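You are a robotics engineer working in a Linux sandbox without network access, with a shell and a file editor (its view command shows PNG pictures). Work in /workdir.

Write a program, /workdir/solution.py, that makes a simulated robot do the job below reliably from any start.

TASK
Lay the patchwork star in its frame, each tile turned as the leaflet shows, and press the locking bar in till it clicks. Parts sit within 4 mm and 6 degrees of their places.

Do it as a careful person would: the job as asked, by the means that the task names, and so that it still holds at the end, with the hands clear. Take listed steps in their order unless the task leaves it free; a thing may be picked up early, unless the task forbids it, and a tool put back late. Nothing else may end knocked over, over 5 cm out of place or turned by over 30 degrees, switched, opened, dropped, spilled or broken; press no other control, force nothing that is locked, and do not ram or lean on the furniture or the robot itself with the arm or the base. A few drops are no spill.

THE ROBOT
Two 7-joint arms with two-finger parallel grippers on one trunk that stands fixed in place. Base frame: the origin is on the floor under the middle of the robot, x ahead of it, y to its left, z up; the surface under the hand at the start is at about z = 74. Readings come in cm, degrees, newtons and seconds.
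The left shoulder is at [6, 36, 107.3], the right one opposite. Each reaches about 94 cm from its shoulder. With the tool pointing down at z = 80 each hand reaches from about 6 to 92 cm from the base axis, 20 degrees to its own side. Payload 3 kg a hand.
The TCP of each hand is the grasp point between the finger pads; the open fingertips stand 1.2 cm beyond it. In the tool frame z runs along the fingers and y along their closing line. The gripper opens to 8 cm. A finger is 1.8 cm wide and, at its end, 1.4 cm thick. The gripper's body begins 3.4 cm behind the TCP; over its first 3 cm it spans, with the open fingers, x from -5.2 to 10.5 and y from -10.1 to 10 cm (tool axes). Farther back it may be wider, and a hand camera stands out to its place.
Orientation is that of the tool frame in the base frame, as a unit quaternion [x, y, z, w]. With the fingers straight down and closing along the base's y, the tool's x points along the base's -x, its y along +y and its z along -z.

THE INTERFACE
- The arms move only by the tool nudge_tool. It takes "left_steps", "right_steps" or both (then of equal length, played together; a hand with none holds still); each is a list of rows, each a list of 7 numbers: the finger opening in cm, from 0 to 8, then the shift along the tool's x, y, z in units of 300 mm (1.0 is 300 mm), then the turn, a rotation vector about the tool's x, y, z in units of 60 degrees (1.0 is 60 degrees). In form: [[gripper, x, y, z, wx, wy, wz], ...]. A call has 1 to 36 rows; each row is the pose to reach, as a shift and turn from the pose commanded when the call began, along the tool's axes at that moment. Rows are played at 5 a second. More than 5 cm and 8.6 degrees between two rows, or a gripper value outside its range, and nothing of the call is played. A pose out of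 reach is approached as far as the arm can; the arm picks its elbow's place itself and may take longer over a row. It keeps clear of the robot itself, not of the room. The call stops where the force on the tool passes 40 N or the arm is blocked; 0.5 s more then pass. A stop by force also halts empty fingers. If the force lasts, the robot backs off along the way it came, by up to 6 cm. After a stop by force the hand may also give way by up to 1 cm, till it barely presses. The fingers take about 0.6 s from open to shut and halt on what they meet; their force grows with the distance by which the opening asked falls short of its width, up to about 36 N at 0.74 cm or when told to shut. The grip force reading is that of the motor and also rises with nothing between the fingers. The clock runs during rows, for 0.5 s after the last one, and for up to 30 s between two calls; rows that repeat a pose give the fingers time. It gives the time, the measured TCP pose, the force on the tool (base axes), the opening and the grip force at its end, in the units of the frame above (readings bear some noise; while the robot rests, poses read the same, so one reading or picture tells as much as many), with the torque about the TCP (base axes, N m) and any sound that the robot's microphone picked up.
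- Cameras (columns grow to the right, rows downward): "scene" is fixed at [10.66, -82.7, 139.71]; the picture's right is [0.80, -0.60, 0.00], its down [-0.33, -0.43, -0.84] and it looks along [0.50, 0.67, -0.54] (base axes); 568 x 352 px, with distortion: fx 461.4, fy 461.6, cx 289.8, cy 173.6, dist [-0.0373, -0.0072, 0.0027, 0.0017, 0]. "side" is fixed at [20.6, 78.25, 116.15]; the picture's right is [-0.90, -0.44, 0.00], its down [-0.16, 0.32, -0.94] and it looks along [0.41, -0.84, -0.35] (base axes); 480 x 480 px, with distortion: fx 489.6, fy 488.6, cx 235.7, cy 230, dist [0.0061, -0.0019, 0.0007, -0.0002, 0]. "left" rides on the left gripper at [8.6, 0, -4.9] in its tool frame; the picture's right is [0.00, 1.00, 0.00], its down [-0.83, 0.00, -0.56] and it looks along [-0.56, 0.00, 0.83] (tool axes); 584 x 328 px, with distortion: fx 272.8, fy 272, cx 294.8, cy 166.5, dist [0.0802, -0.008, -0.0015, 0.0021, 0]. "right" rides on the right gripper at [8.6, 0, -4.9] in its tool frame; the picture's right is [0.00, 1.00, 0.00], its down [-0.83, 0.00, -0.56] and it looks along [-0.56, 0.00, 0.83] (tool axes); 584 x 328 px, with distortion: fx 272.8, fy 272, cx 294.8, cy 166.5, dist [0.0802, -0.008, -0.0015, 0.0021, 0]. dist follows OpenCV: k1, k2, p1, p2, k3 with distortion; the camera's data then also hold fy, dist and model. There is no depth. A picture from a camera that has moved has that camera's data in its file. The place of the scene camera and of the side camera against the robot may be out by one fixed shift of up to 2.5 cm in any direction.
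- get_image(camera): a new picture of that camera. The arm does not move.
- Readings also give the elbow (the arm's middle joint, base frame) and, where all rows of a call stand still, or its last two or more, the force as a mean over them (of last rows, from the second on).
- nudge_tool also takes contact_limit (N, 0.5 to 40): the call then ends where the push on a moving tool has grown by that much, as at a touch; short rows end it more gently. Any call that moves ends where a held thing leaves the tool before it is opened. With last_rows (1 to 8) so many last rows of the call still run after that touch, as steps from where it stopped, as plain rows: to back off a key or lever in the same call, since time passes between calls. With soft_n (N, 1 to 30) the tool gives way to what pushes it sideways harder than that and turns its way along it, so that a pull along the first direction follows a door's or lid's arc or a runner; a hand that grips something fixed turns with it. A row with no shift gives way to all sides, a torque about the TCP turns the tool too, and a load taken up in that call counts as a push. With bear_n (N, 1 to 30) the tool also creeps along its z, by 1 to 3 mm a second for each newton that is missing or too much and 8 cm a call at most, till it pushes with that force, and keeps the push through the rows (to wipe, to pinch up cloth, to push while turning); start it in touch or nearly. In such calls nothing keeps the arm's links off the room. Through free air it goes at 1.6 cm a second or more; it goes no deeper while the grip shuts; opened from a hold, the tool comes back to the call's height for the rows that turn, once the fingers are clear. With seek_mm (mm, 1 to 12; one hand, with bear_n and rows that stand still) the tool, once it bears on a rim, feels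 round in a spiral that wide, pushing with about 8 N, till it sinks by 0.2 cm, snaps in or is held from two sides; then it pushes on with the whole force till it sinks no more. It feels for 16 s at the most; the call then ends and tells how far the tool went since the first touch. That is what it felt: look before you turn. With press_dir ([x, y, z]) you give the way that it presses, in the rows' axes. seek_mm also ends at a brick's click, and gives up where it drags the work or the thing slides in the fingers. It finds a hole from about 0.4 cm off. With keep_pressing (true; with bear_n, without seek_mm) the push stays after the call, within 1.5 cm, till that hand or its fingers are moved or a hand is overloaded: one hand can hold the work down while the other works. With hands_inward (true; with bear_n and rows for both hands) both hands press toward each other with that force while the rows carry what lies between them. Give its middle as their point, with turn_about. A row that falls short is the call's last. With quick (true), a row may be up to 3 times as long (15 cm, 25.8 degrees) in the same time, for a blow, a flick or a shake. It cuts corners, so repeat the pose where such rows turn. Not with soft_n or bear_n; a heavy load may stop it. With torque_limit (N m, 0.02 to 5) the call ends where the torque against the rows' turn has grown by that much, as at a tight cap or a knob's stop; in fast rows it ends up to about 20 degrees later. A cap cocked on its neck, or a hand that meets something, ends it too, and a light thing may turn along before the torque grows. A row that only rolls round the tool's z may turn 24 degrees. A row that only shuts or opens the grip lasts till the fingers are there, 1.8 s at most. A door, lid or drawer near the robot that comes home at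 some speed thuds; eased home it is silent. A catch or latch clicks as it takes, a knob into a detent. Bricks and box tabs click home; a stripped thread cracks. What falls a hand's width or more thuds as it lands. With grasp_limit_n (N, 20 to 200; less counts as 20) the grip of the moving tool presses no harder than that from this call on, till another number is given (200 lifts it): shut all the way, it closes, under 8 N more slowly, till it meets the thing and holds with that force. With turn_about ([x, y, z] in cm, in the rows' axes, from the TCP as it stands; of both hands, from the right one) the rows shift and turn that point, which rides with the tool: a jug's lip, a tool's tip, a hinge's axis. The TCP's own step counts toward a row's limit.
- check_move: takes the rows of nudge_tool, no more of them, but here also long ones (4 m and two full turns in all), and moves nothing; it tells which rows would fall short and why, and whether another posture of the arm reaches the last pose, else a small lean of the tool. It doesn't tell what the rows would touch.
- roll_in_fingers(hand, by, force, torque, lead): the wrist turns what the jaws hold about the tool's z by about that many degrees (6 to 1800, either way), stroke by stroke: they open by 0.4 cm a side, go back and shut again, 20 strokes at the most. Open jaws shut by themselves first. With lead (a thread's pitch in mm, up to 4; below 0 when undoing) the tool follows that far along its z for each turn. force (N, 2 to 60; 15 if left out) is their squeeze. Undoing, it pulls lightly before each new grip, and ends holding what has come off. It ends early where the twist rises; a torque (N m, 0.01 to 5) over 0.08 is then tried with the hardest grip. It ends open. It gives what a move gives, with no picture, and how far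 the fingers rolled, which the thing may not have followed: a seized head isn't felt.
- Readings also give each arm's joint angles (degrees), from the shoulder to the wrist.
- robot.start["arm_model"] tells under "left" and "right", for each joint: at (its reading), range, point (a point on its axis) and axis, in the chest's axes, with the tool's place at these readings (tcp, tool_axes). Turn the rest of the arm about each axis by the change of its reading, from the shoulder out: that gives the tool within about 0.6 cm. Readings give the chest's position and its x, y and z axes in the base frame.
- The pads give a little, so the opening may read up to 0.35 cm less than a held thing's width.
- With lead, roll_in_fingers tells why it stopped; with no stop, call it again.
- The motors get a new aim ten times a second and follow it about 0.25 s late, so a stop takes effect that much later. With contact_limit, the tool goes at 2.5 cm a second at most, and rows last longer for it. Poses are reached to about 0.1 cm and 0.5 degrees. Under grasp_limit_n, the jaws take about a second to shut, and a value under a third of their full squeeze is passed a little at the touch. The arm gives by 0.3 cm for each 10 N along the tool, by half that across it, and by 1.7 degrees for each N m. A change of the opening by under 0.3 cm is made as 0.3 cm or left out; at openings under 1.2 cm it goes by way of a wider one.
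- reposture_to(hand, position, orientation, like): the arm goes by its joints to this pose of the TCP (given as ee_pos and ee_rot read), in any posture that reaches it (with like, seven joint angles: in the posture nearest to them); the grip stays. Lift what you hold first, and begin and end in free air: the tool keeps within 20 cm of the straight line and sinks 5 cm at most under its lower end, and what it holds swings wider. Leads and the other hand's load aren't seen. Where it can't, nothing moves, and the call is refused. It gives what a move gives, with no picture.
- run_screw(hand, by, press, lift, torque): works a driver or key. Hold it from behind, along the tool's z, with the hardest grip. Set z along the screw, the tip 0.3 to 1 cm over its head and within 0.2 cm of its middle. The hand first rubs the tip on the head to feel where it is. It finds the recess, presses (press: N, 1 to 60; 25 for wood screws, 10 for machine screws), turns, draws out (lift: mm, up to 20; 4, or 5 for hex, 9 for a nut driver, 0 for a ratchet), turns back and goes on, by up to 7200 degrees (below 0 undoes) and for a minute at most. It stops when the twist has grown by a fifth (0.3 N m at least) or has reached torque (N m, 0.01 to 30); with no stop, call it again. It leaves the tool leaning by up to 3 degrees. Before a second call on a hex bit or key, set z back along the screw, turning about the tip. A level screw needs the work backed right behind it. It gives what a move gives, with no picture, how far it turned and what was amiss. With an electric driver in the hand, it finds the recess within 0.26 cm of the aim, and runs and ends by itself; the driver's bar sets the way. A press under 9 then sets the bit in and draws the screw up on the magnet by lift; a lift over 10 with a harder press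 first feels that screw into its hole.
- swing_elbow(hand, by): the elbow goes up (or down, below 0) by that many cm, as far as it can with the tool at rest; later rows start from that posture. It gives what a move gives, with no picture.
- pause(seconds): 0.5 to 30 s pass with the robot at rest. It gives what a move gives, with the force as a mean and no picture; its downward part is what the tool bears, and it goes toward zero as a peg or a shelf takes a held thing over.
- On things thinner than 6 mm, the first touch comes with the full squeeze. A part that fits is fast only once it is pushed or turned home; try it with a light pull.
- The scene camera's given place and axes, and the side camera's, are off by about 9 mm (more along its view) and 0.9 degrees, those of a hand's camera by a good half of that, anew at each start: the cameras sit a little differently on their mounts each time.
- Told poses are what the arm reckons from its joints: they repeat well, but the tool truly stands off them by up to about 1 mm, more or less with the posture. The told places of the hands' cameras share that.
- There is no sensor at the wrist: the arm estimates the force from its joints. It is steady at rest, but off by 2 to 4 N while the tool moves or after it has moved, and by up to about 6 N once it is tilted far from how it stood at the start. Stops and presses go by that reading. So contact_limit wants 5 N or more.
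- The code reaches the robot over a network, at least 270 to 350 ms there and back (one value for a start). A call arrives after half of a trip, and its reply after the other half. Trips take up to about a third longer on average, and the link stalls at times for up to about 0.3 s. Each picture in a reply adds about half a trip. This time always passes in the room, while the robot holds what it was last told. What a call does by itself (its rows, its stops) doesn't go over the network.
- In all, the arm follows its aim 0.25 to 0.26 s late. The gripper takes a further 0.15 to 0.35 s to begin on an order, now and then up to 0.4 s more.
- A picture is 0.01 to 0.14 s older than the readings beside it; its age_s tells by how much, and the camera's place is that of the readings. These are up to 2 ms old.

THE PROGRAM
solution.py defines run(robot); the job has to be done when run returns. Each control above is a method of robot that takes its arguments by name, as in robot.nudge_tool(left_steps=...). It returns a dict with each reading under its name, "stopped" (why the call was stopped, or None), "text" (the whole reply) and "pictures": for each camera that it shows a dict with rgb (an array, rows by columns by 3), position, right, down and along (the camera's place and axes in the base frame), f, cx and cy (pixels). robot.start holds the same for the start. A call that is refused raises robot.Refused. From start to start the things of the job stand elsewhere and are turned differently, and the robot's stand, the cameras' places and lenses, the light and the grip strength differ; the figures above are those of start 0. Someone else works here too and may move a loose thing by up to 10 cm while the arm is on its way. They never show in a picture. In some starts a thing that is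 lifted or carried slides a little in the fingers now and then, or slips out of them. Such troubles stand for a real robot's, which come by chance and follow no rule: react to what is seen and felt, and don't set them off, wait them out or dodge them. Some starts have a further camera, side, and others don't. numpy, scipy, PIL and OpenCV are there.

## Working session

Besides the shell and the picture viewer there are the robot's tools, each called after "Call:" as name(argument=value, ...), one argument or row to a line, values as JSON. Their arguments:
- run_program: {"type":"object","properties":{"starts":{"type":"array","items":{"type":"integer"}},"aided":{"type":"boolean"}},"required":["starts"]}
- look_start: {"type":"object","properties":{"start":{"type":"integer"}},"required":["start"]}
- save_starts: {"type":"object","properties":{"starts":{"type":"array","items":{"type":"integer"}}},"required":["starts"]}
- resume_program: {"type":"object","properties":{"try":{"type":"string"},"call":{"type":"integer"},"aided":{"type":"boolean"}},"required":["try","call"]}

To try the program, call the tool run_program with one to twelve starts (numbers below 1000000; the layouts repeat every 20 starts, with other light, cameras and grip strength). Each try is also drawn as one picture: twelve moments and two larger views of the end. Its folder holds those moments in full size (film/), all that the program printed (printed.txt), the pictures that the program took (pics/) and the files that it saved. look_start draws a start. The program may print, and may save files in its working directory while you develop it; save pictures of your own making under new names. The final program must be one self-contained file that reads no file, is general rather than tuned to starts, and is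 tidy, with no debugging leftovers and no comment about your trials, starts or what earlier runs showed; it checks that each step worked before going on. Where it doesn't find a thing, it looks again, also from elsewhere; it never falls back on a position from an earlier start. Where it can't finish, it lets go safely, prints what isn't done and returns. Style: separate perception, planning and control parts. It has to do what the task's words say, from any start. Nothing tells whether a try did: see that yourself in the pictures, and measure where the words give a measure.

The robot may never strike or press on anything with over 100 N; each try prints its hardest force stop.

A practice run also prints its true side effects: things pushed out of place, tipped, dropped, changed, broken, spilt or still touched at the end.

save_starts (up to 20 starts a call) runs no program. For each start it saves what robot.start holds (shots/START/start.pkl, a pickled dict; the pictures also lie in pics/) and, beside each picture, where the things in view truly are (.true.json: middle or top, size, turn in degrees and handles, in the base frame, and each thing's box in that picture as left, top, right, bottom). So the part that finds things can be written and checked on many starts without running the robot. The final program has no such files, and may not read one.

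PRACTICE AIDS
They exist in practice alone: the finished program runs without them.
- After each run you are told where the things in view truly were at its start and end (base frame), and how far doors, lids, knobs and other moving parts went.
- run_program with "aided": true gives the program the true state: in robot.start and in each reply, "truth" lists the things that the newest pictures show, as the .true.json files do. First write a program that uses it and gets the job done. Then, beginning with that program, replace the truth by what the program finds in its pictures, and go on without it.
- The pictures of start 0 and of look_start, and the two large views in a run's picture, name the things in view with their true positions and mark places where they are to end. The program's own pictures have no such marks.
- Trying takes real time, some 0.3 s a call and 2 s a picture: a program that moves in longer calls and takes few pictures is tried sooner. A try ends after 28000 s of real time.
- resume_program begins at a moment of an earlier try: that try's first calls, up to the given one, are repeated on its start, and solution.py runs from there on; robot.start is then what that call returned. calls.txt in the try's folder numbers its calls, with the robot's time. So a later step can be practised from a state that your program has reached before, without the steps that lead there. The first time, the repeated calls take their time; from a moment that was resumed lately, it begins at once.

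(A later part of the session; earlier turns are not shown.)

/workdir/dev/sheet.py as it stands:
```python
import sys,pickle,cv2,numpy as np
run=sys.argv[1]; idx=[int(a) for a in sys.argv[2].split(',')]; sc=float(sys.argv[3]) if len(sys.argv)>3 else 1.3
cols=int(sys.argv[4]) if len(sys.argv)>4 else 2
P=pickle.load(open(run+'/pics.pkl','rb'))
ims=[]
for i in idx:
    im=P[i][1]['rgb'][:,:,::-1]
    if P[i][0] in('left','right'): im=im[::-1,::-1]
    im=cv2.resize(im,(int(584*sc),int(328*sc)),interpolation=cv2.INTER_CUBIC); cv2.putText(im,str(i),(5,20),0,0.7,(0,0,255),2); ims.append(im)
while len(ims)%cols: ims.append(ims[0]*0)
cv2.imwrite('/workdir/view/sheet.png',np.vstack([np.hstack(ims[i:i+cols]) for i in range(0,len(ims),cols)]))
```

Call:
run_program(
  starts=[0,5,10,16,17,19],
)

```text
start 0: the program ran to its end; ended at 82 s after 45 calls; force stops 0; side effects: none; picture: runs/004_start0/film.png
truly, at the start (base frame, cm): plain tile middle [49.3, 6.5, 74.9], turned 13.0 degrees; star point tile middle [68.9, 9.8, 75.9], turned 87.0 degrees; star point tile middle [78.3, -43.2, 75.9], turned -36.0 degrees; plain tile middle [53.6, 23.0, 75.9], turned 122.0 degrees; star point tile middle [84.4, 26.8, 75.4], turned 94.0 degrees; pinwheel tile middle [51.7, -7.7, 75.7], turned -95.0 degrees; pinwheel tile middle [69.6, 33.9, 75.9], turned 125.0 degrees; star point tile middle [75.9, -25.9, 75.9], turned -4.0 degrees; star point tile middle [80.9, 17.7, 75.9], turned -157.0 degrees; pinwheel tile middle [68.4, 26.7, 75.9], turned 84.0 degrees; pinwheel tile middle [66.1, -41.3, 75.9], turned -159.0 degrees; star point tile middle [67.2, -25.9, 75.9], turned 175.0 degrees; plain tile middle [78.1, -32.4, 75.9], turned 75.0 degrees;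 star point tile middle [73.0, 19.6, 75.9], turned 69.0 degrees; star point tile middle [67.4, -33.9, 75.9], turned 3.0 degrees; plain tile middle [59.3, -34.8, 75.9], turned -168.0 degrees
truly, at the end (base frame, cm): plain tile middle [49.3, 6.5, 74.9], turned 13.0 degrees; star point tile middle [68.9, 9.8, 75.9], turned 87.0 degrees; star point tile middle [78.3, -43.2, 75.9], turned -36.0 degrees; plain tile middle [53.6, 23.0, 75.9], turned 122.0 degrees; star point tile middle [84.4, 26.8, 75.4], turned 94.0 degrees; pinwheel tile middle [51.7, -7.7, 75.7], turned -95.0 degrees; pinwheel tile middle [69.6, 33.9, 75.9], turned 125.0 degrees; star point tile middle [75.9, -25.9, 75.9], turned -4.0 degrees; star point tile middle [80.9, 17.7, 75.9], turned -157.0 degrees; pinwheel tile middle [68.4, 26.7, 75.9], turned 84.0 degrees; pinwheel tile middle [66.1, -41.3, 75.9], turned -159.0 degrees; star point tile middle [67.2, -25.9, 75.9], turned 175.0 degrees; plain tile middle [78.1, -32.4, 75.9], turned 75.0 degrees; star point tile middle [73.0, 19.6, 75.9], turned 69.0 degrees; star point tile middle [67.4, -33.9, 75.9], turned 3.0 degrees; plain tile middle [59.3, -34.8, 75.9], turned -168.0 degrees
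6 -0.18  0.08] [-0.13 -0.04  0.09] t 37.1 rt 3.1 None F [2.3, 0.2, -0.1] gap 8.02 0.0 q [57.5, 22.1, -32.2, 132.7, 11.4, 10.8, 18.2]
pic 8 left rt 1.0
left go [ 45  46 103] err [-0.01  0.06 -0.02] [-0.34  0.11  0.11] t 40.8 rt 2.1 None F [2.0, -0.3, -1.8] gap 8.02 0.1 q [37.0, -34.0, -49.3, 147.0, -28.9, 60.3, 8.5]
right go [ 54 -38  97] err [0.03 0.09 0.05] [ 0.03 -0.05  0.23] t 42.3 rt 1.1 None F [1.1, -0.6, 0.2] gap 8.02 0.0 q [6.2, 4.2, -8.4, 126.7, 0.0, 64.1, -2.4]
pic 9 right rt 1.0
right go [ 72 -42  97] err [-0.03 -0.1   0.01] [0.02 0.21 0.23] t 44.7 rt 1.4 None F [0.3, -0.3, 0.0] gap 8.02 0.0 q [1.7, 31.8, -8.4, 86.8, 3.5, 71.9, -7.5]
pic 10 right rt 0.9
right go [ 72 -18  97] err [ 0.14 -0.02 -0.1 ] [-0.14 -0.02 -0.33] t 47.3 rt 1.4 None F [1.2, -1.8, -0.1] gap 8.02 0.0 q [16.2, 35.9, -2.1, 79.9, 3.9, 74.0, 13.3]
pic 11 right rt 1.2
right go [ 54 -14  97] err [-0.1  -0.03 -0.06] [ 0.13 -0.07  0.1 ] t 50.0 rt 1.8 None F [1.6, -0.8, -1.6] gap 8.02 0.0 q [21.2, 10.7, 1.6, 118.2, 6.1, 64.9, 19.5]
pic 12 right rt 1.2
right go [64 -4 88] err [0.11 0.05 0.01] [-0.1  -0.02  0.12] t 52.3 rt 1.9 None F [0.6, -0.2, 0.8] gap 8.02 0.0 q [27.4, 37.5, 0.6, 91.2, 4.8, 60.4, 25.0]
pic 13 right rt 1.1
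right go [ 62 -12  88] err [-0.07 -0.08 -0.01] [ 0.14 -0.15  0.08] t 55.7 rt 2.7 None F [0.6, -0.6, 0.5] gap 8.02 0.1 q [17.2, 27.5, 8.3, 109.3, -15.6, 50.1, -44.6]
pic 14 right rt 1.2
right go [ 62 -14  88] err [0.01 0.02 0.09] [-0.33  0.18 -0.39] t 61.3 rt 3.7 None F [1.5, 0.1, 0.3] gap 8.02 0.1 q [25.5, 23.9, -6.6, 116.7, 27.2, 40.4, 79.0]
pic 15 right rt 1.2
right go [ 64 -14  90] err [-0.02  0.02 -0.03] [ 0.72 -0.09  0.01] t 64.3 rt 1.6 None F [1.3, -0.8, 0.5] gap 8.02 0.1 q [62.8, 28.0, -41.6, 121.1, 57.0, 27.4, 118.6]
pic 16 right rt 1.0
right go [ 60 -14  88] err [ 0.04 -0.03 -0.02] [-0.42 -0.28  0.39] t 69.3 rt 4.4 None F [1.2, -1.2, 2.8] gap 8.02 0.1 q [56.7, 22.2, -31.8, 132.8, 9.3, 10.4, 19.1]
pic 17 right rt 1.5
right go [ 68 -48  90] err [-0.2  -0.07 -0.01] [ 0.32  0.16 -0.47] t 72.4 rt 2.2 None F [1.4, 1.4, 0.0] gap 8.02 0.0 q [14.8, 31.6, -28.7, 103.9, 17.2, 54.3, -21.3]
pic 18 right rt 1.1
right go [ 72 -45  86] err [ 0.02  0.02 -0.07] [-0.22  0.26  0.34] t 75.8 rt 1.8 None F [0.1, -0.5, 1.4] gap 8.02 0.1 q [2.7, 36.1, -11.6, 99.8, 9.2, 45.2, -93.7]
pic 19 right rt 1.1
right go [ 72 -52  86] err [-0.04  0.05  0.05] [ 0.03 -0.32 -0.18] t 81.3 rt 3.5 None F [0.0, 0.3, -0.3] gap 8.02 0.1 q [19.8, 45.7, -39.8, 95.2, 35.6, 52.1, 46.3]
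pic 20 right rt 1.1

start 5: the program ran to its end; ended at 82 s after 45 calls; force stops 0; side effects: none; picture: runs/004_start5/film.png
truly, at the start (base frame, cm): plain tile middle [45.5, 26.0, 75.5], turned 50.0 degrees; star point tile middle [61.4, 24.4, 75.9], turned -180.0 degrees; star point tile middle [74.1, -28.2, 75.9], turned 63.0 degrees; plain tile middle [54.4, 26.1, 75.9], turned 117.0 degrees; star point tile middle [69.3, 37.8, 75.9], turned -87.0 degrees; pinwheel tile middle [46.5, 3.2, 75.7], turned 27.0 degrees; pinwheel tile middle [59.6, 38.8, 75.9], turned 179.0 degrees; star point tile middle [70.9, -10.9, 75.9], turned -4.0 degrees; star point tile middle [76.6, 31.4, 75.9], turned 51.0 degrees; pinwheel tile middle [63.3, 31.2, 75.9], turned -177.0 degrees; pinwheel tile middle [59.9, -29.6, 75.9], turned 94.0 degrees; star point tile middle [62.2, -10.9, 75.9], turned 175.0 degrees; plain tile middle [70.9, -18.8, 75.9], turned -178.0 degrees; star point tile middle [66.3, 45.7, 75.9], turned -66.0 degrees; star point tile middle [64.5, -17.5, 75.9], turned 108.0 degrees; plain tile middle [51.5, -19.5, 75.9], turned -103.0 degrees
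truly, at the end (base frame, cm): plain tile middle [45.5, 26.0, 75.5], turned 50.0 degrees; star point tile middle [61.4, 24.4, 75.9], turned -180.0 degrees; star point tile middle [74.1, -28.2, 75.9], turned 63.0 degrees; plain tile middle [54.4, 26.1, 75.9], turned 117.0 degrees; star point tile middle [69.3, 37.8, 75.9], turned -87.0 degrees; pinwheel tile middle [46.5, 3.2, 75.7], turned 27.0 degrees; pinwheel tile middle [59.6, 38.8, 75.9], turned 179.0 degrees; star point tile middle [70.9, -10.9, 75.9], turned -4.0 degrees; star point tile middle [76.6, 31.4, 75.9], turned 51.0 degrees; pinwheel tile middle [63.3, 31.2, 75.9], turned -177.0 degrees; pinwheel tile middle [59.9, -29.6, 75.9], turned 94.0 degrees; star point tile middle [62.2, -10.9, 75.9], turned 175.0 degrees; plain tile middle [70.9, -18.8, 75.9], turned -178.0 degrees; star point tile middle [66.3, 45.7, 75.9], turned -66.0 degrees; star point tile middle [64.5, -17.5, 75.9], turned 108.0 degrees; plain tile middle [51.5, -19.5, 75.9], turned -103.0 degrees
 [ 0.13  0.3  -0.09] t 33.4 rt 2.6 None F [1.6, 0.0, 1.5] gap 8.0 0.1 q [56.5, 21.9, -31.7, 132.8, 10.7, 11.0, 18.1]
pic 8 left rt 1.0
left go [ 45  46 103] err [-0.04 -0.09 -0.09] [-0.11 -0.11  0.23] t 36.6 rt 2.8 None F [0.2, -1.3, -2.2] gap 8.0 0.0 q [36.7, -34.0, -48.9, 147.3, -29.0, 59.9, 8.8]
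right go [ 54 -38  97] err [-0.05 -0.1   0.03] [ 0.08  0.29 -0.24] t 39.0 rt 1.5 None F [-1.3, -0.8, -0.4] gap 8.0 0.1 q [8.8, 4.2, -11.3, 126.8, 0.3, 64.3, -2.5]
pic 9 right rt 1.0
right go [ 72 -42  97] err [ 0.    0.05 -0.07] [-0.09  0.21  0.24] t 41.5 rt 1.4 None F [-1.4, -0.5, -1.3] gap 8.0 0.2 q [3.7, 31.9, -10.8, 87.0, 4.8, 71.7, -8.1]
pic 10 right rt 0.9
right go [ 72 -18  97] err [-0.03  0.16  0.11] [ 0.12 -0.36  0.1 ] t 44.1 rt 1.4 None F [-1.1, 0.3, 0.1] gap 8.0 0.2 q [19.5, 35.3, -6.4, 80.8, 6.3, 73.5, 11.6]
pic 11 right rt 0.9
right go [ 54 -14  97] err [ 0.11 -0.01 -0.09] [-0.13 -0.07 -0.1 ] t 47.2 rt 1.8 None F [-1.1, -0.4, -0.4] gap 8.0 0.1 q [25.7, 11.1, -3.0, 117.7, 6.8, 65.1, 19.2]
pic 12 right rt 1.0
right go [64 -4 88] err [-0.06 -0.06  0.17] [ 0.09  0.21 -0.24] t 50.1 rt 2.2 None F [-1.4, -1.4, 0.1] gap 8.0 0.0 q [28.6, 37.0, -1.0, 91.8, 6.3, 60.3, 24.4]
pic 13 right rt 1.1
right go [ 62 -12  88] err [ 0.    0.01 -0.06] [ 0.05 -0.18  0.57] t 53.4 rt 2.6 None F [-0.9, 0.8, -1.3] gap 8.0 0.0 q [18.8, 27.5, 6.7, 109.2, -14.8, 49.9, -45.4]
pic 14 right rt 0.9
right go [ 62 -14  88] err [-0.01  0.09 -0.13] [ 0.09 -0.02 -0.43] t 59.5 rt 4.3 None F [-0.8, -1.3, 0.5] gap 8.0 0.1 q [28.1, 24.2, -9.3, 116.7, 29.5, 40.5, 77.3]
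pic 15 right rt 0.9
right go [ 64 -14  90] err [ 0.03 -0.03  0.05] [-0.28 -0.09  0.1 ] t 63.2 rt 2.0 None F [-0.2, -1.4, 0.0] gap 8.0 0.0 q [65.3, 29.1, -44.4, 120.9, 57.2, 28.5, 118.7]
pic 16 right rt 1.0
right go [ 60 -14  88] err [-0.06 -0.07  0.03] [-0.06 -0.04  0.34] t 67.8 rt 3.8 None F [0.2, -0.1, 2.1] gap 8.0 0.1 q [57.8, 22.2, -32.7, 132.8, 12.2, 10.6, 17.0]
pic 17 right rt 1.1
right go [ 68 -48  90] err [-0.11  0.13 -0.03] [ 0.33  0.16 -0.24] t 71.5 rt 2.7 None F [-2.3, -1.3, 0.0] gap 8.0 0.1 q [17.5, 32.5, -31.6, 103.7, 19.5, 54.7, -22.7]
pic 18 right rt 1.2
right go [ 72 -45  86] err [-0.06 -0.16 -0.08] [-0.4   0.12 -0.3 ] t 75.6 rt 3.7 None F [-1.1, -0.7, 0.5] gap 8.0 0.1 q [5.2, 36.3, -14.5, 100.1, 11.6, 45.0, -94.6]
pic 19 right rt 1.0
right go [ 72 -52  86] err [0.   0.04 0.02] [ 0.1  -0.24  0.14] t 80.9 rt 4.0 None F [-2.1, -1.3, 0.1] gap 8.0 0.0 q [21.1, 46.7, -41.6, 94.8, 37.6, 53.0, 44.9]
pic 20 right rt 1.1

start 10: the program ran to its end; ended at 84 s after 45 calls; force stops 0; side effects: none; picture: runs/004_start10/film.png
truly, at the start (base frame, cm): plain tile middle [44.8, -12.8, 74.9], turned 7.0 degrees; star point tile middle [77.9, 24.8, 75.8], turned -125.0 degrees; star point tile middle [77.1, -35.5, 75.9], turned -65.0 degrees; plain tile middle [51.6, 14.3, 75.9], turned 155.0 degrees; star point tile middle [68.9, 13.4, 75.9], turned 108.0 degrees; pinwheel tile middle [45.1, 0.9, 75.5], turned -123.0 degrees; pinwheel tile middle [64.2, 32.8, 75.9], turned 127.0 degrees; star point tile middle [70.9, -20.9, 75.9], turned -4.0 degrees; star point tile middle [70.6, 21.2, 75.9], turned -4.0 degrees; pinwheel tile middle [72.1, 39.3, 75.8], turned 156.0 degrees; pinwheel tile middle [62.1, -37.0, 75.9], turned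 -176.0 degrees; star point tile middle [59.5, -25.7, 75.9], turned -20.0 degrees; plain tile middle [70.3, -38.4, 75.9], turned -96.0 degrees; star point tile middle [60.3, 14.3, 75.9], turned -10.0 degrees; star point tile middle [77.9, -44.2, 75.7], turned 179.0 degrees; plain tile middle [45.0, -6.3, 75.4], turned -100.0 degrees
truly, at the end (base frame, cm): plain tile middle [44.8, -12.8, 74.9], turned 7.0 degrees; star point tile middle [77.9, 24.8, 75.8], turned -125.0 degrees; star point tile middle [77.1, -35.5, 75.9], turned -65.0 degrees; plain tile middle [51.6, 14.3, 75.9], turned 155.0 degrees; star point tile middle [68.9, 13.4, 75.9], turned 108.0 degrees; pinwheel tile middle [45.1, 0.9, 75.5], turned -123.0 degrees; pinwheel tile middle [64.2, 32.8, 75.9], turned 127.0 degrees; star point tile middle [70.9, -20.9, 75.9], turned -4.0 degrees; star point tile middle [70.6, 21.2, 75.9], turned -4.0 degrees; pinwheel tile middle [72.1, 39.3, 75.8], turned 156.0 degrees; pinwheel tile middle [62.1, -37.0, 75.9], turned -176.0 degrees; star point tile middle [59.5, -25.7, 75.9], turned -20.0 degrees; plain tile middle [70.3, -38.4, 75.9], turned -96.0 degrees; star point tile middle [60.3, 14.3, 75.9], turned -10.0 degrees; star point tile middle [77.9, -44.2, 75.7], turned 179.0 degrees; plain tile middle [45.0, -6.3, 75.4], turned -100.0 degrees
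03 0.02 0.08] [ 0.29 -0.17 -0.3 ] t 34.7 rt 2.6 None F [1.2, -1.0, 2.1] gap 8.0 0.1 q [57.6, 22.2, -32.6, 132.7, 11.0, 10.6, 18.0]
pic 8 left rt 1.1
left go [ 45  46 103] err [-0.14 -0.06 -0.12] [-0.23  0.23  0.34] t 38.4 rt 1.9 None F [-0.4, -0.5, 1.9] gap 8.0 0.0 q [37.3, -34.3, -49.5, 147.2, -29.3, 60.5, 9.3]
right go [ 54 -38  97] err [-0.19 -0.21  0.04] [0.24 0.17 0.08] t 40.7 rt 2.0 None F [-0.3, 0.1, -0.6] gap 8.0 0.0 q [9.9, 4.0, -12.5, 127.1, 0.4, 64.2, -2.9]
pic 9 right rt 1.1
right go [ 72 -42  97] err [ 0.15  0.17 -0.02] [-0.22  0.1   0.13] t 43.9 rt 2.3 None F [-1.5, -0.7, -1.4] gap 8.0 0.1 q [4.6, 32.3, -11.7, 86.5, 5.3, 71.9, -8.2]
pic 10 right rt 1.0
right go [ 72 -18  97] err [ 0.06 -0.02 -0.05] [ 0.1  -0.24 -0.12] t 47.6 rt 2.8 None F [-0.9, -0.3, 0.6] gap 8.0 0.0 q [20.0, 35.8, -7.3, 80.4, 6.9, 73.8, 11.3]
pic 11 right rt 1.2
right go [ 54 -14  97] err [0.05 0.   0.03] [-0.21 -0.05  0.14] t 50.7 rt 2.7 None F [-0.5, 0.3, -2.0] gap 8.0 0.0 q [26.6, 11.1, -3.9, 117.6, 6.9, 65.5, 19.0]
pic 12 right rt 1.1
right go [64 -4 88] err [0.07 0.   0.05] [0.   0.44 0.  ] t 53.0 rt 1.3 None F [-1.5, -0.9, 0.3] gap 8.0 0.1 q [29.2, 37.5, -1.8, 91.1, 6.7, 60.8, 23.9]
pic 13 right rt 1.1
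right go [ 62 -12  88] err [-0.06  0.06 -0.1 ] [ 0.04 -0.24 -0.16] t 56.6 rt 2.9 None F [-0.8, -0.3, -0.9] gap 8.0 0.0 q [21.1, 27.4, 4.3, 109.3, -13.4, 49.7, -45.6]
pic 14 right rt 1.2
right go [ 62 -14  88] err [ 0.   -0.03  0.03] [ 0.28 -0.22 -0.05] t 62.2 rt 4.2 None F [0.0, 0.3, 0.0] gap 8.0 0.0 q [28.3, 24.0, -9.7, 116.9, 29.8, 40.5, 76.5]
pic 15 right rt 1.3
right go [ 64 -14  90] err [0.   0.04 0.  ] [-0.07  0.37  0.03] t 65.5 rt 1.9 None F [0.4, 0.5, -2.1] gap 8.0 0.1 q [65.1, 29.2, -44.3, 120.7, 57.3, 29.0, 118.8]
pic 16 right rt 1.1
right go [ 60 -14  88] err [ 0.03 -0.01 -0.03] [-0.27 -0.28  0.19] t 70.4 rt 2.7 None F [-1.1, 0.6, -0.3] gap 8.0 0.1 q [58.0, 22.5, -32.8, 132.7, 11.7, 10.4, 17.6]
pic 17 right rt 1.0
right go [ 68 -48  90] err [-0.13  0.   -0.05] [ 0.46  0.16 -0.02] t 73.5 rt 2.7 None F [0.2, -0.1, -0.6] gap 8.0 0.2 q [17.0, 32.4, -31.2, 103.7, 19.2, 54.7, -22.9]
pic 18 right rt 1.2
right go [ 72 -45  86] err [ 0.09 -0.06 -0.13] [-0.5  -0.12 -0.14] t 76.9 rt 2.9 None F [-1.5, -0.2, -0.9] gap 8.0 0.0 q [4.9, 36.5, -14.1, 99.9, 11.3, 44.8, -94.5]
pic 19 right rt 1.2
right go [ 72 -52  86] err [-0.12 -0.03  0.06] [-0.01  0.16  0.14] t 83.2 rt 3.9 None F [-0.5, 0.4, -1.0] gap 8.0 0.0 q [21.0, 46.6, -41.6, 94.9, 37.1, 53.3, 45.1]
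pic 20 right rt 1.2

start 16: the program ran to its end; ended at 85 s after 45 calls; force stops 0; side effects: none; picture: runs/004_start16/film.png
truly, at the start (base frame, cm): plain tile middle [56.3, -8.7, 75.6], turned -18.0 degrees; star point tile middle [73.4, 18.9, 75.9], turned 51.0 degrees; star point tile middle [75.6, -41.5, 75.9], turned -38.0 degrees; plain tile middle [56.0, 6.8, 75.6], turned 139.0 degrees; star point tile middle [81.2, 18.0, 75.9], turned -147.0 degrees; pinwheel tile middle [64.4, -34.4, 75.9], turned -164.0 degrees; pinwheel tile middle [77.0, 43.1, 75.9], turned -60.0 degrees; star point tile middle [80.9, -15.9, 75.9], turned -4.0 degrees; star point tile middle [80.6, 26.2, 75.9], turned -4.0 degrees; pinwheel tile middle [86.5, 42.2, 75.9], turned -111.0 degrees; pinwheel tile middle [72.1, -32.0, 75.9], turned -176.0 degrees; star point tile middle [72.2, -15.9, 75.9], turned 175.0 degrees; plain tile middle [79.2, -26.4, 75.9], turned -129.0 degrees; star point tile middle [77.6, 35.1, 75.9], turned 27.0 degrees; star point tile middle [72.4, -23.9, 75.9], turned 3.0 degrees; plain tile middle [58.7, 16.7, 75.9], turned -22.0 degrees
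truly, at the end (base frame, cm): plain tile middle [56.3, -8.7, 75.6], turned -18.0 degrees; star point tile middle [73.4, 18.9, 75.9], turned 51.0 degrees; star point tile middle [75.6, -41.5, 75.9], turned -38.0 degrees; plain tile middle [56.0, 6.8, 75.6], turned 139.0 degrees; star point tile middle [81.2, 18.0, 75.9], turned -147.0 degrees; pinwheel tile middle [64.4, -34.4, 75.9], turned -164.0 degrees; pinwheel tile middle [77.0, 43.1, 75.9], turned -60.0 degrees; star point tile middle [80.9, -15.9, 75.9], turned -4.0 degrees; star point tile middle [80.6, 26.2, 75.9], turned -4.0 degrees; pinwheel tile middle [86.5, 42.2, 75.9], turned -111.0 degrees; pinwheel tile middle [72.1, -32.0, 75.9], turned -176.0 degrees; star point tile middle [72.2, -15.9, 75.9], turned 175.0 degrees; plain tile middle [79.2, -26.4, 75.9], turned -129.0 degrees; star point tile middle [77.6, 35.1, 75.9], turned 27.0 degrees; star point tile middle [72.4, -23.9, 75.9], turned 3.0 degrees; plain tile middle [58.7, 16.7, 75.9], turned -22.0 degrees
3 -0.04 -0.09] t 36.6 rt 3.6 None F [0.9, -1.7, -0.7] gap 8.01 0.2 q [58.1, 22.4, -32.9, 132.7, 12.2, 10.8, 17.2]
pic 8 left rt 1.1
left go [ 45  46 103] err [-0.03 -0.13  0.05] [-0.11  0.    0.11] t 40.7 rt 2.0 None F [1.1, -2.4, -0.4] gap 8.01 0.0 q [38.1, -34.8, -50.0, 147.0, -30.0, 60.7, 9.7]
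right go [ 54 -38  97] err [0.11 0.04 0.03] [-0.01  0.17 -0.11] t 42.2 rt 0.9 None F [-0.4, 0.2, -0.2] gap 8.01 0.1 q [9.8, 4.5, -12.1, 126.4, 0.4, 64.3, -2.5]
pic 9 right rt 1.0
right go [ 72 -42  97] err [-0.11 -0.03 -0.01] [ 0.11  0.1  -0.01] t 44.6 rt 1.2 None F [-0.3, -0.2, 1.2] gap 8.01 0.0 q [4.3, 31.8, -11.6, 87.2, 5.4, 71.6, -8.3]
pic 10 right rt 1.0
right go [ 72 -18  97] err [ 0.02 -0.04 -0.11] [-0.13 -0.02 -0.22] t 47.2 rt 2.2 None F [-0.2, -1.5, 0.4] gap 8.01 0.0 q [19.9, 35.8, -7.1, 80.3, 6.7, 74.0, 11.5]
pic 11 right rt 1.1
right go [ 54 -14  97] err [ 0.08 -0.05 -0.01] [ 0.26 -0.3   0.2 ] t 50.3 rt 1.9 None F [-0.2, 0.8, 1.1] gap 8.01 0.0 q [26.2, 10.8, -3.6, 118.1, 7.2, 64.8, 18.5]
pic 12 right rt 1.2
right go [64 -4 88] err [-0.11  0.03  0.05] [-0.33  0.44  0.14] t 53.3 rt 1.8 None F [0.5, 0.7, 0.3] gap 8.01 0.1 q [29.2, 37.3, -1.6, 91.4, 6.3, 60.8, 24.1]
pic 13 right rt 1.2
right go [ 62 -12  88] err [-0.05  0.   -0.11] [-0.03 -0.15 -0.08] t 56.7 rt 2.1 None F [0.5, -0.1, 0.5] gap 8.01 0.0 q [20.9, 27.4, 4.4, 109.2, -13.5, 49.8, -45.7]
pic 14 right rt 1.1
right go [ 62 -14  88] err [ 0.05 -0.02  0.06] [ 0.26 -0.06 -0.03] t 62.1 rt 3.3 None F [-0.5, -0.1, 1.1] gap 8.01 0.0 q [28.1, 24.1, -9.6, 116.6, 29.7, 40.9, 76.7]
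pic 15 right rt 1.0
right go [ 64 -14  90] err [ 0.02 -0.07 -0.11] [-0.33 -0.23 -0.03] t 65.8 rt 3.7 None F [-0.6, -0.9, 1.3] gap 8.01 0.0 q [64.5, 28.9, -43.4, 121.1, 57.0, 27.8, 118.7]
pic 16 right rt 1.2
right go [ 60 -14  88] err [-0.06 -0.01  0.01] [ 0.07 -0.04  0.25] t 70.6 rt 4.9 None F [0.2, -0.6, 1.8] gap 8.01 0.0 q [57.0, 22.1, -31.9, 132.8, 11.7, 10.6, 17.4]
pic 17 right rt 1.4
right go [ 68 -48  90] err [-0.08  0.13 -0.1 ] [ 0.22  0.04 -0.24] t 74.4 rt 2.4 None F [-0.7, 0.3, 0.5] gap 8.01 0.1 q [17.2, 32.4, -31.3, 103.8, 19.1, 54.4, -22.5]
pic 18 right rt 1.0
right go [ 72 -45  86] err [-0.04 -0.03  0.02] [-0.22  0.26  0.1 ] t 77.9 rt 2.6 None F [-0.2, -0.7, 1.6] gap 8.01 0.1 q [4.7, 36.2, -13.9, 99.9, 11.1, 45.4, -94.5]
pic 19 right rt 1.1
right go [ 72 -52  86] err [-0.04 -0.04  0.  ] [ 0.35 -0.29 -0.02] t 84.1 rt 4.1 None F [0.8, 0.2, 1.1] gap 8.01 0.0 q [20.7, 46.5, -41.2, 94.9, 37.3, 53.0, 45.1]
pic 20 right rt 1.5

start 17: the program ran to its end; ended at 85 s after 45 calls; force stops 0; side effects: none; picture: runs/004_start17/film.png
truly, at the start (base frame, cm): plain tile middle [47.0, 10.4, 75.8], turned 159.0 degrees; star point tile middle [79.9, 32.3, 75.4], turned 159.0 degrees; star point tile middle [78.4, -39.3, 75.6], turned 90.0 degrees; plain tile middle [51.8, 18.4, 75.9], turned 23.0 degrees; star point tile middle [60.8, 35.7, 75.9], turned -123.0 degrees; pinwheel tile middle [52.3, -31.0, 75.9], turned 59.0 degrees; pinwheel tile middle [78.5, 22.8, 75.6], turned -142.0 degrees; star point tile middle [72.1, -22.1, 75.9], turned -26.0 degrees; star point tile middle [63.5, 13.2, 75.9], turned -7.0 degrees; pinwheel tile middle [60.1, 20.7, 75.9], turned -96.0 degrees; pinwheel tile middle [62.1, -37.0, 75.9], turned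 -176.0 degrees; star point tile middle [62.9, -18.8, 75.9], turned 57.0 degrees; plain tile middle [70.8, -39.3, 75.9], turned -171.0 degrees; star point tile middle [72.0, 37.6, 75.9], turned -108.0 degrees; star point tile middle [62.4, -28.9, 75.9], turned 3.0 degrees; plain tile middle [51.2, -39.1, 75.9], turned 60.0 degrees
truly, at the end (base frame, cm): plain tile middle [47.0, 10.4, 75.8], turned 159.0 degrees; star point tile middle [79.9, 32.3, 75.4], turned 159.0 degrees; star point tile middle [78.4, -39.3, 75.6], turned 90.0 degrees; plain tile middle [51.8, 18.4, 75.9], turned 23.0 degrees; star point tile middle [60.8, 35.7, 75.9], turned -123.0 degrees; pinwheel tile middle [52.3, -31.0, 75.9], turned 59.0 degrees; pinwheel tile middle [78.5, 22.8, 75.6], turned -142.0 degrees; star point tile middle [72.1, -22.1, 75.9], turned -26.0 degrees; star point tile middle [63.5, 13.2, 75.9], turned -7.0 degrees; pinwheel tile middle [60.1, 20.7, 75.9], turned -96.0 degrees; pinwheel tile middle [62.1, -37.0, 75.9], turned -176.0 degrees; star point tile middle [62.9, -18.8, 75.9], turned 57.0 degrees; plain tile middle [70.8, -39.3, 75.9], turned -171.0 degrees; star point tile middle [72.0, 37.6, 75.9], turned -108.0 degrees; star point tile middle [62.4, -28.9, 75.9], turned 3.0 degrees; plain tile middle [51.2, -39.1, 75.9], turned 60.0 degrees
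0.02] [ 0.27  0.08 -0.19] t 36.5 rt 3.0 None F [0.2, 0.6, 2.0] gap 8.01 0.1 q [56.5, 22.1, -31.7, 132.6, 10.3, 10.9, 18.4]
pic 8 left rt 1.0
left go [ 45  46 103] err [-0.2   0.   -0.17] [-0.46 -0.23  0.23] t 40.0 rt 1.8 None F [-0.1, 0.9, 1.7] gap 8.01 0.0 q [36.1, -34.1, -48.7, 147.6, -28.7, 59.6, 8.4]
right go [ 54 -38  97] err [ 0.03 -0.06  0.1 ] [-0.1  -0.05  0.13] t 42.4 rt 2.0 None F [0.0, 1.1, -0.4] gap 8.01 0.1 q [0.8, 4.1, -3.0, 126.8, -0.6, 64.1, -2.1]
pic 9 right rt 1.1
right go [ 72 -42  97] err [-0.05 -0.01 -0.13] [-0.01  0.21 -0.11] t 45.7 rt 1.8 None F [1.2, -0.5, -0.2] gap 8.01 0.1 q [-2.0, 31.5, -3.7, 87.1, 1.1, 71.6, -5.7]
pic 10 right rt 1.2
right go [ 72 -18  97] err [-0.08  0.05  0.09] [-0.02 -0.13 -0.23] t 48.3 rt 2.1 None F [0.9, -0.7, 0.6] gap 8.01 0.0 q [12.9, 35.3, 2.2, 80.7, 1.4, 73.6, 14.6]
pic 11 right rt 1.2
right go [ 54 -14  97] err [ 0.17 -0.12 -0.13] [0.16 0.06 0.33] t 51.5 rt 2.1 None F [0.4, -0.5, 0.4] gap 8.01 0.0 q [16.7, 11.3, 6.2, 117.7, 5.1, 65.2, 19.8]
pic 12 right rt 1.1
right go [64 -4 88] err [-0.07  0.    0.16] [ 0.13 -0.24  0.22] t 54.5 rt 2.1 None F [0.6, 0.2, 0.1] gap 8.01 0.1 q [22.3, 37.0, 6.6, 92.2, 0.8, 59.7, 27.3]
pic 13 right rt 1.0
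right go [ 62 -12  88] err [-0.1   0.08 -0.07] [-0.17  0.17 -0.36] t 58.7 rt 2.3 None F [1.3, 0.4, -0.1] gap 8.01 0.1 q [12.0, 28.3, 14.1, 108.5, -19.0, 51.6, -42.0]
pic 14 right rt 1.0
right go [ 62 -14  88] err [ 0.03 -0.12 -0.04] [-0.01  0.19 -0.24] t 64.2 rt 4.0 None F [0.1, -0.5, -0.3] gap 8.01 0.0 q [20.3, 23.8, -1.4, 116.9, 24.6, 39.7, 80.2]
pic 15 right rt 1.2
right go [ 64 -14  90] err [0.04 0.02 0.12] [ 0.28 -0.25  0.05] t 67.2 rt 2.8 None F [-0.3, 0.2, -0.4] gap 8.01 0.1 q [63.5, 28.2, -42.3, 121.2, 56.8, 27.4, 118.6]
pic 16 right rt 1.2
right go [ 60 -14  88] err [-0.06 -0.01 -0.05] [-0.21  0.08  0.54] t 72.1 rt 3.4 None F [1.4, -0.7, -0.3] gap 8.01 0.1 q [56.3, 22.0, -31.4, 132.7, 10.2, 10.7, 18.2]
pic 17 right rt 1.1
right go [ 68 -48  90] err [-0.14 -0.05  0.02] [ 0.34  0.04 -0.13] t 75.2 rt 2.0 None F [0.8, 2.3, -0.2] gap 8.01 0.0 q [14.8, 31.6, -28.7, 103.8, 17.2, 54.3, -21.6]
pic 18 right rt 1.0
right go [ 72 -45  86] err [ 0.07 -0.01 -0.05] [-0.4   0.12  0.18] t 78.8 rt 2.1 None F [-0.5, 0.0, 0.2] gap 8.01 0.1 q [3.0, 36.2, -11.9, 99.8, 9.3, 45.0, -93.5]
pic 19 right rt 1.2
right go [ 72 -52  86] err [-0.1   0.03 -0.02] [ 0.03 -0.32 -0.51] t 84.2 rt 4.5 None F [0.3, 1.8, 1.2] gap 8.01 0.1 q [20.9, 46.3, -41.2, 95.3, 37.0, 52.5, 45.8]
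pic 20 right rt 1.4

start 19: the program ran to its end; ended at 80 s after 45 calls; force stops 0; side effects: none; picture: runs/004_start19/film.png
truly, at the start (base frame, cm): plain tile middle [43.9, 24.3, 74.9], turned 147.0 degrees; star point tile middle [60.5, 17.2, 75.9], turned 178.0 degrees; star point tile middle [76.4, -33.1, 75.9], turned -84.0 degrees; plain tile middle [52.8, 34.3, 75.9], turned -30.0 degrees; star point tile middle [62.0, 26.1, 75.9], turned 3.0 degrees; pinwheel tile middle [52.4, -38.4, 75.9], turned -113.0 degrees; pinwheel tile middle [69.9, 17.3, 75.9], turned -87.0 degrees; star point tile middle [70.9, -15.9, 75.9], turned -4.0 degrees; star point tile middle [79.3, 31.2, 75.4], turned -99.0 degrees; pinwheel tile middle [68.6, 23.3, 75.9], turned 84.0 degrees; pinwheel tile middle [62.1, -32.0, 75.9], turned -176.0 degrees; star point tile middle [62.2, -15.9, 75.9], turned 175.0 degrees; plain tile middle [70.9, -23.8, 75.9], turned -178.0 degrees; star point tile middle [71.2, 32.2, 75.9], turned -61.0 degrees; star point tile middle [60.1, -24.5, 75.9], turned 69.0 degrees; plain tile middle [49.9, -16.3, 75.9], turned 174.0 degrees
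truly, at the end (base frame, cm): plain tile middle [43.9, 24.3, 74.9], turned 147.0 degrees; star point tile middle [60.5, 17.2, 75.9], turned 178.0 degrees; star point tile middle [76.4, -33.1, 75.9], turned -84.0 degrees; plain tile middle [52.8, 34.3, 75.9], turned -30.0 degrees; star point tile middle [62.0, 26.1, 75.9], turned 3.0 degrees; pinwheel tile middle [52.4, -38.4, 75.9], turned -113.0 degrees; pinwheel tile middle [69.9, 17.3, 75.9], turned -87.0 degrees; star point tile middle [70.9, -15.9, 75.9], turned -4.0 degrees; star point tile middle [79.3, 31.2, 75.4], turned -99.0 degrees; pinwheel tile middle [68.6, 23.3, 75.9], turned 84.0 degrees; pinwheel tile middle [62.1, -32.0, 75.9], turned -176.0 degrees; star point tile middle [62.2, -15.9, 75.9], turned 175.0 degrees; plain tile middle [70.9, -23.8, 75.9], turned -178.0 degrees; star point tile middle [71.2, 32.2, 75.9], turned -61.0 degrees; star point tile middle [60.1, -24.5, 75.9], turned 69.0 degrees; plain tile middle [49.9, -16.3, 75.9], turned 174.0 degrees
] [ 0.33 -0.15 -0.52] t 32.8 rt 2.5 None F [0.0, -2.8, -0.2] gap 7.99 0.1 q [57.3, 22.2, -32.2, 132.7, 10.8, 10.7, 18.0]
pic 8 left rt 1.0
left go [ 45  46 103] err [-0.19 -0.01 -0.01] [-0.23  0.34  0.46] t 36.1 rt 1.7 None F [0.1, -2.1, 0.0] gap 7.99 0.0 q [37.1, -34.4, -49.3, 147.1, -29.2, 60.7, 9.3]
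right go [ 54 -38  97] err [-0.07 -0.15  0.08] [-0.14  0.17 -0.21] t 38.3 rt 1.4 None F [0.4, -1.2, -0.3] gap 7.99 0.1 q [5.3, 4.0, -7.8, 126.8, -0.1, 64.3, -2.2]
pic 9 right rt 1.1
right go [ 72 -42  97] err [-0.02  0.09  0.05] [ 0.25 -0.02  0.21] t 40.8 rt 1.6 None F [2.1, -1.1, 0.4] gap 7.99 0.0 q [1.3, 31.5, -7.8, 87.2, 3.3, 71.5, -7.3]
pic 10 right rt 0.9
right go [ 72 -18  97] err [ 0.15  0.01 -0.07] [ 0.01 -0.13  0.11] t 44.1 rt 2.5 None F [0.9, -1.2, 1.4] gap 7.99 0.1 q [15.7, 35.8, -1.5, 80.1, 3.5, 73.8, 13.1]
pic 11 right rt 1.3
right go [ 54 -14  97] err [ 0.06  0.16 -0.07] [-0.14 -0.18 -0.21] t 47.2 rt 2.9 None F [0.9, -2.6, 0.9] gap 7.99 0.0 q [20.9, 11.1, 2.2, 117.8, 5.8, 64.9, 20.2]
pic 12 right rt 1.0
right go [64 -4 88] err [-0.07  0.    0.16] [0.12 0.21 0.1 ] t 50.1 rt 2.4 None F [2.3, 0.6, 0.0] gap 7.99 0.1 q [26.6, 37.0, 1.5, 91.8, 4.5, 60.2, 25.2]
pic 13 right rt 1.0
right go [ 62 -12  88] err [ 0.01 -0.01 -0.13] [-0.12 -0.2   0.16] t 54.3 rt 2.9 None F [1.6, -1.4, 0.6] gap 7.99 0.0 q [16.7, 27.8, 8.9, 108.9, -16.4, 50.4, -44.1]
pic 14 right rt 1.0
right go [ 62 -14  88] err [-0.04 -0.04 -0.05] [ 0.32  0.12 -0.74] t 59.6 rt 4.3 None F [1.4, 0.3, 0.6] gap 7.99 0.1 q [24.4, 23.8, -5.7, 117.0, 27.6, 40.0, 78.5]
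pic 15 right rt 1.2
right go [ 64 -14  90] err [ 0.06 -0.06  0.01] [-0.37 -0.02  0.46] t 62.6 rt 2.2 None F [3.2, -0.8, -0.5] gap 7.99 0.0 q [64.1, 28.6, -43.1, 120.9, 56.2, 28.0, 118.9]
pic 16 right rt 0.9
right go [ 60 -14  88] err [-0.01  0.15  0.02] [-0.15  0.19  0.21] t 67.3 rt 2.6 None F [2.0, -0.8, -1.8] gap 7.99 0.1 q [56.8, 22.1, -31.7, 132.6, 10.5, 10.9, 18.5]
pic 17 right rt 0.9
right go [ 68 -48  90] err [-0.13  0.05 -0.15] [ 0.69 -0.19  0.08] t 70.2 rt 1.8 None F [0.2, 0.4, -0.5] gap 7.99 0.1 q [16.1, 32.1, -30.2, 103.9, 19.0, 54.2, -23.0]
pic 18 right rt 0.9
right go [ 72 -45  86] err [ 0.02 -0.13  0.06] [-0.73 -0.02 -0.23] t 73.6 rt 2.9 None F [0.5, 0.2, 0.0] gap 7.99 0.0 q [4.3, 36.2, -13.5, 100.0, 10.2, 45.0, -93.7]
pic 19 right rt 1.2
right go [ 72 -52  86] err [ 0.04 -0.04 -0.1 ] [ 0.32  0.03 -0.18] t 79.0 rt 3.7 None F [0.8, 0.3, -0.5] gap 7.99 0.1 q [20.0, 46.4, -40.4, 94.5, 36.4, 53.0, 45.8]
pic 20 right rt 1.1
```

```bash
cd /workdir; python3 dev/sheet.py runs/004_start17 0,1,2,3,4,5,7,8,10,11,18,19 0.8 3
```

```text
(no output)
```

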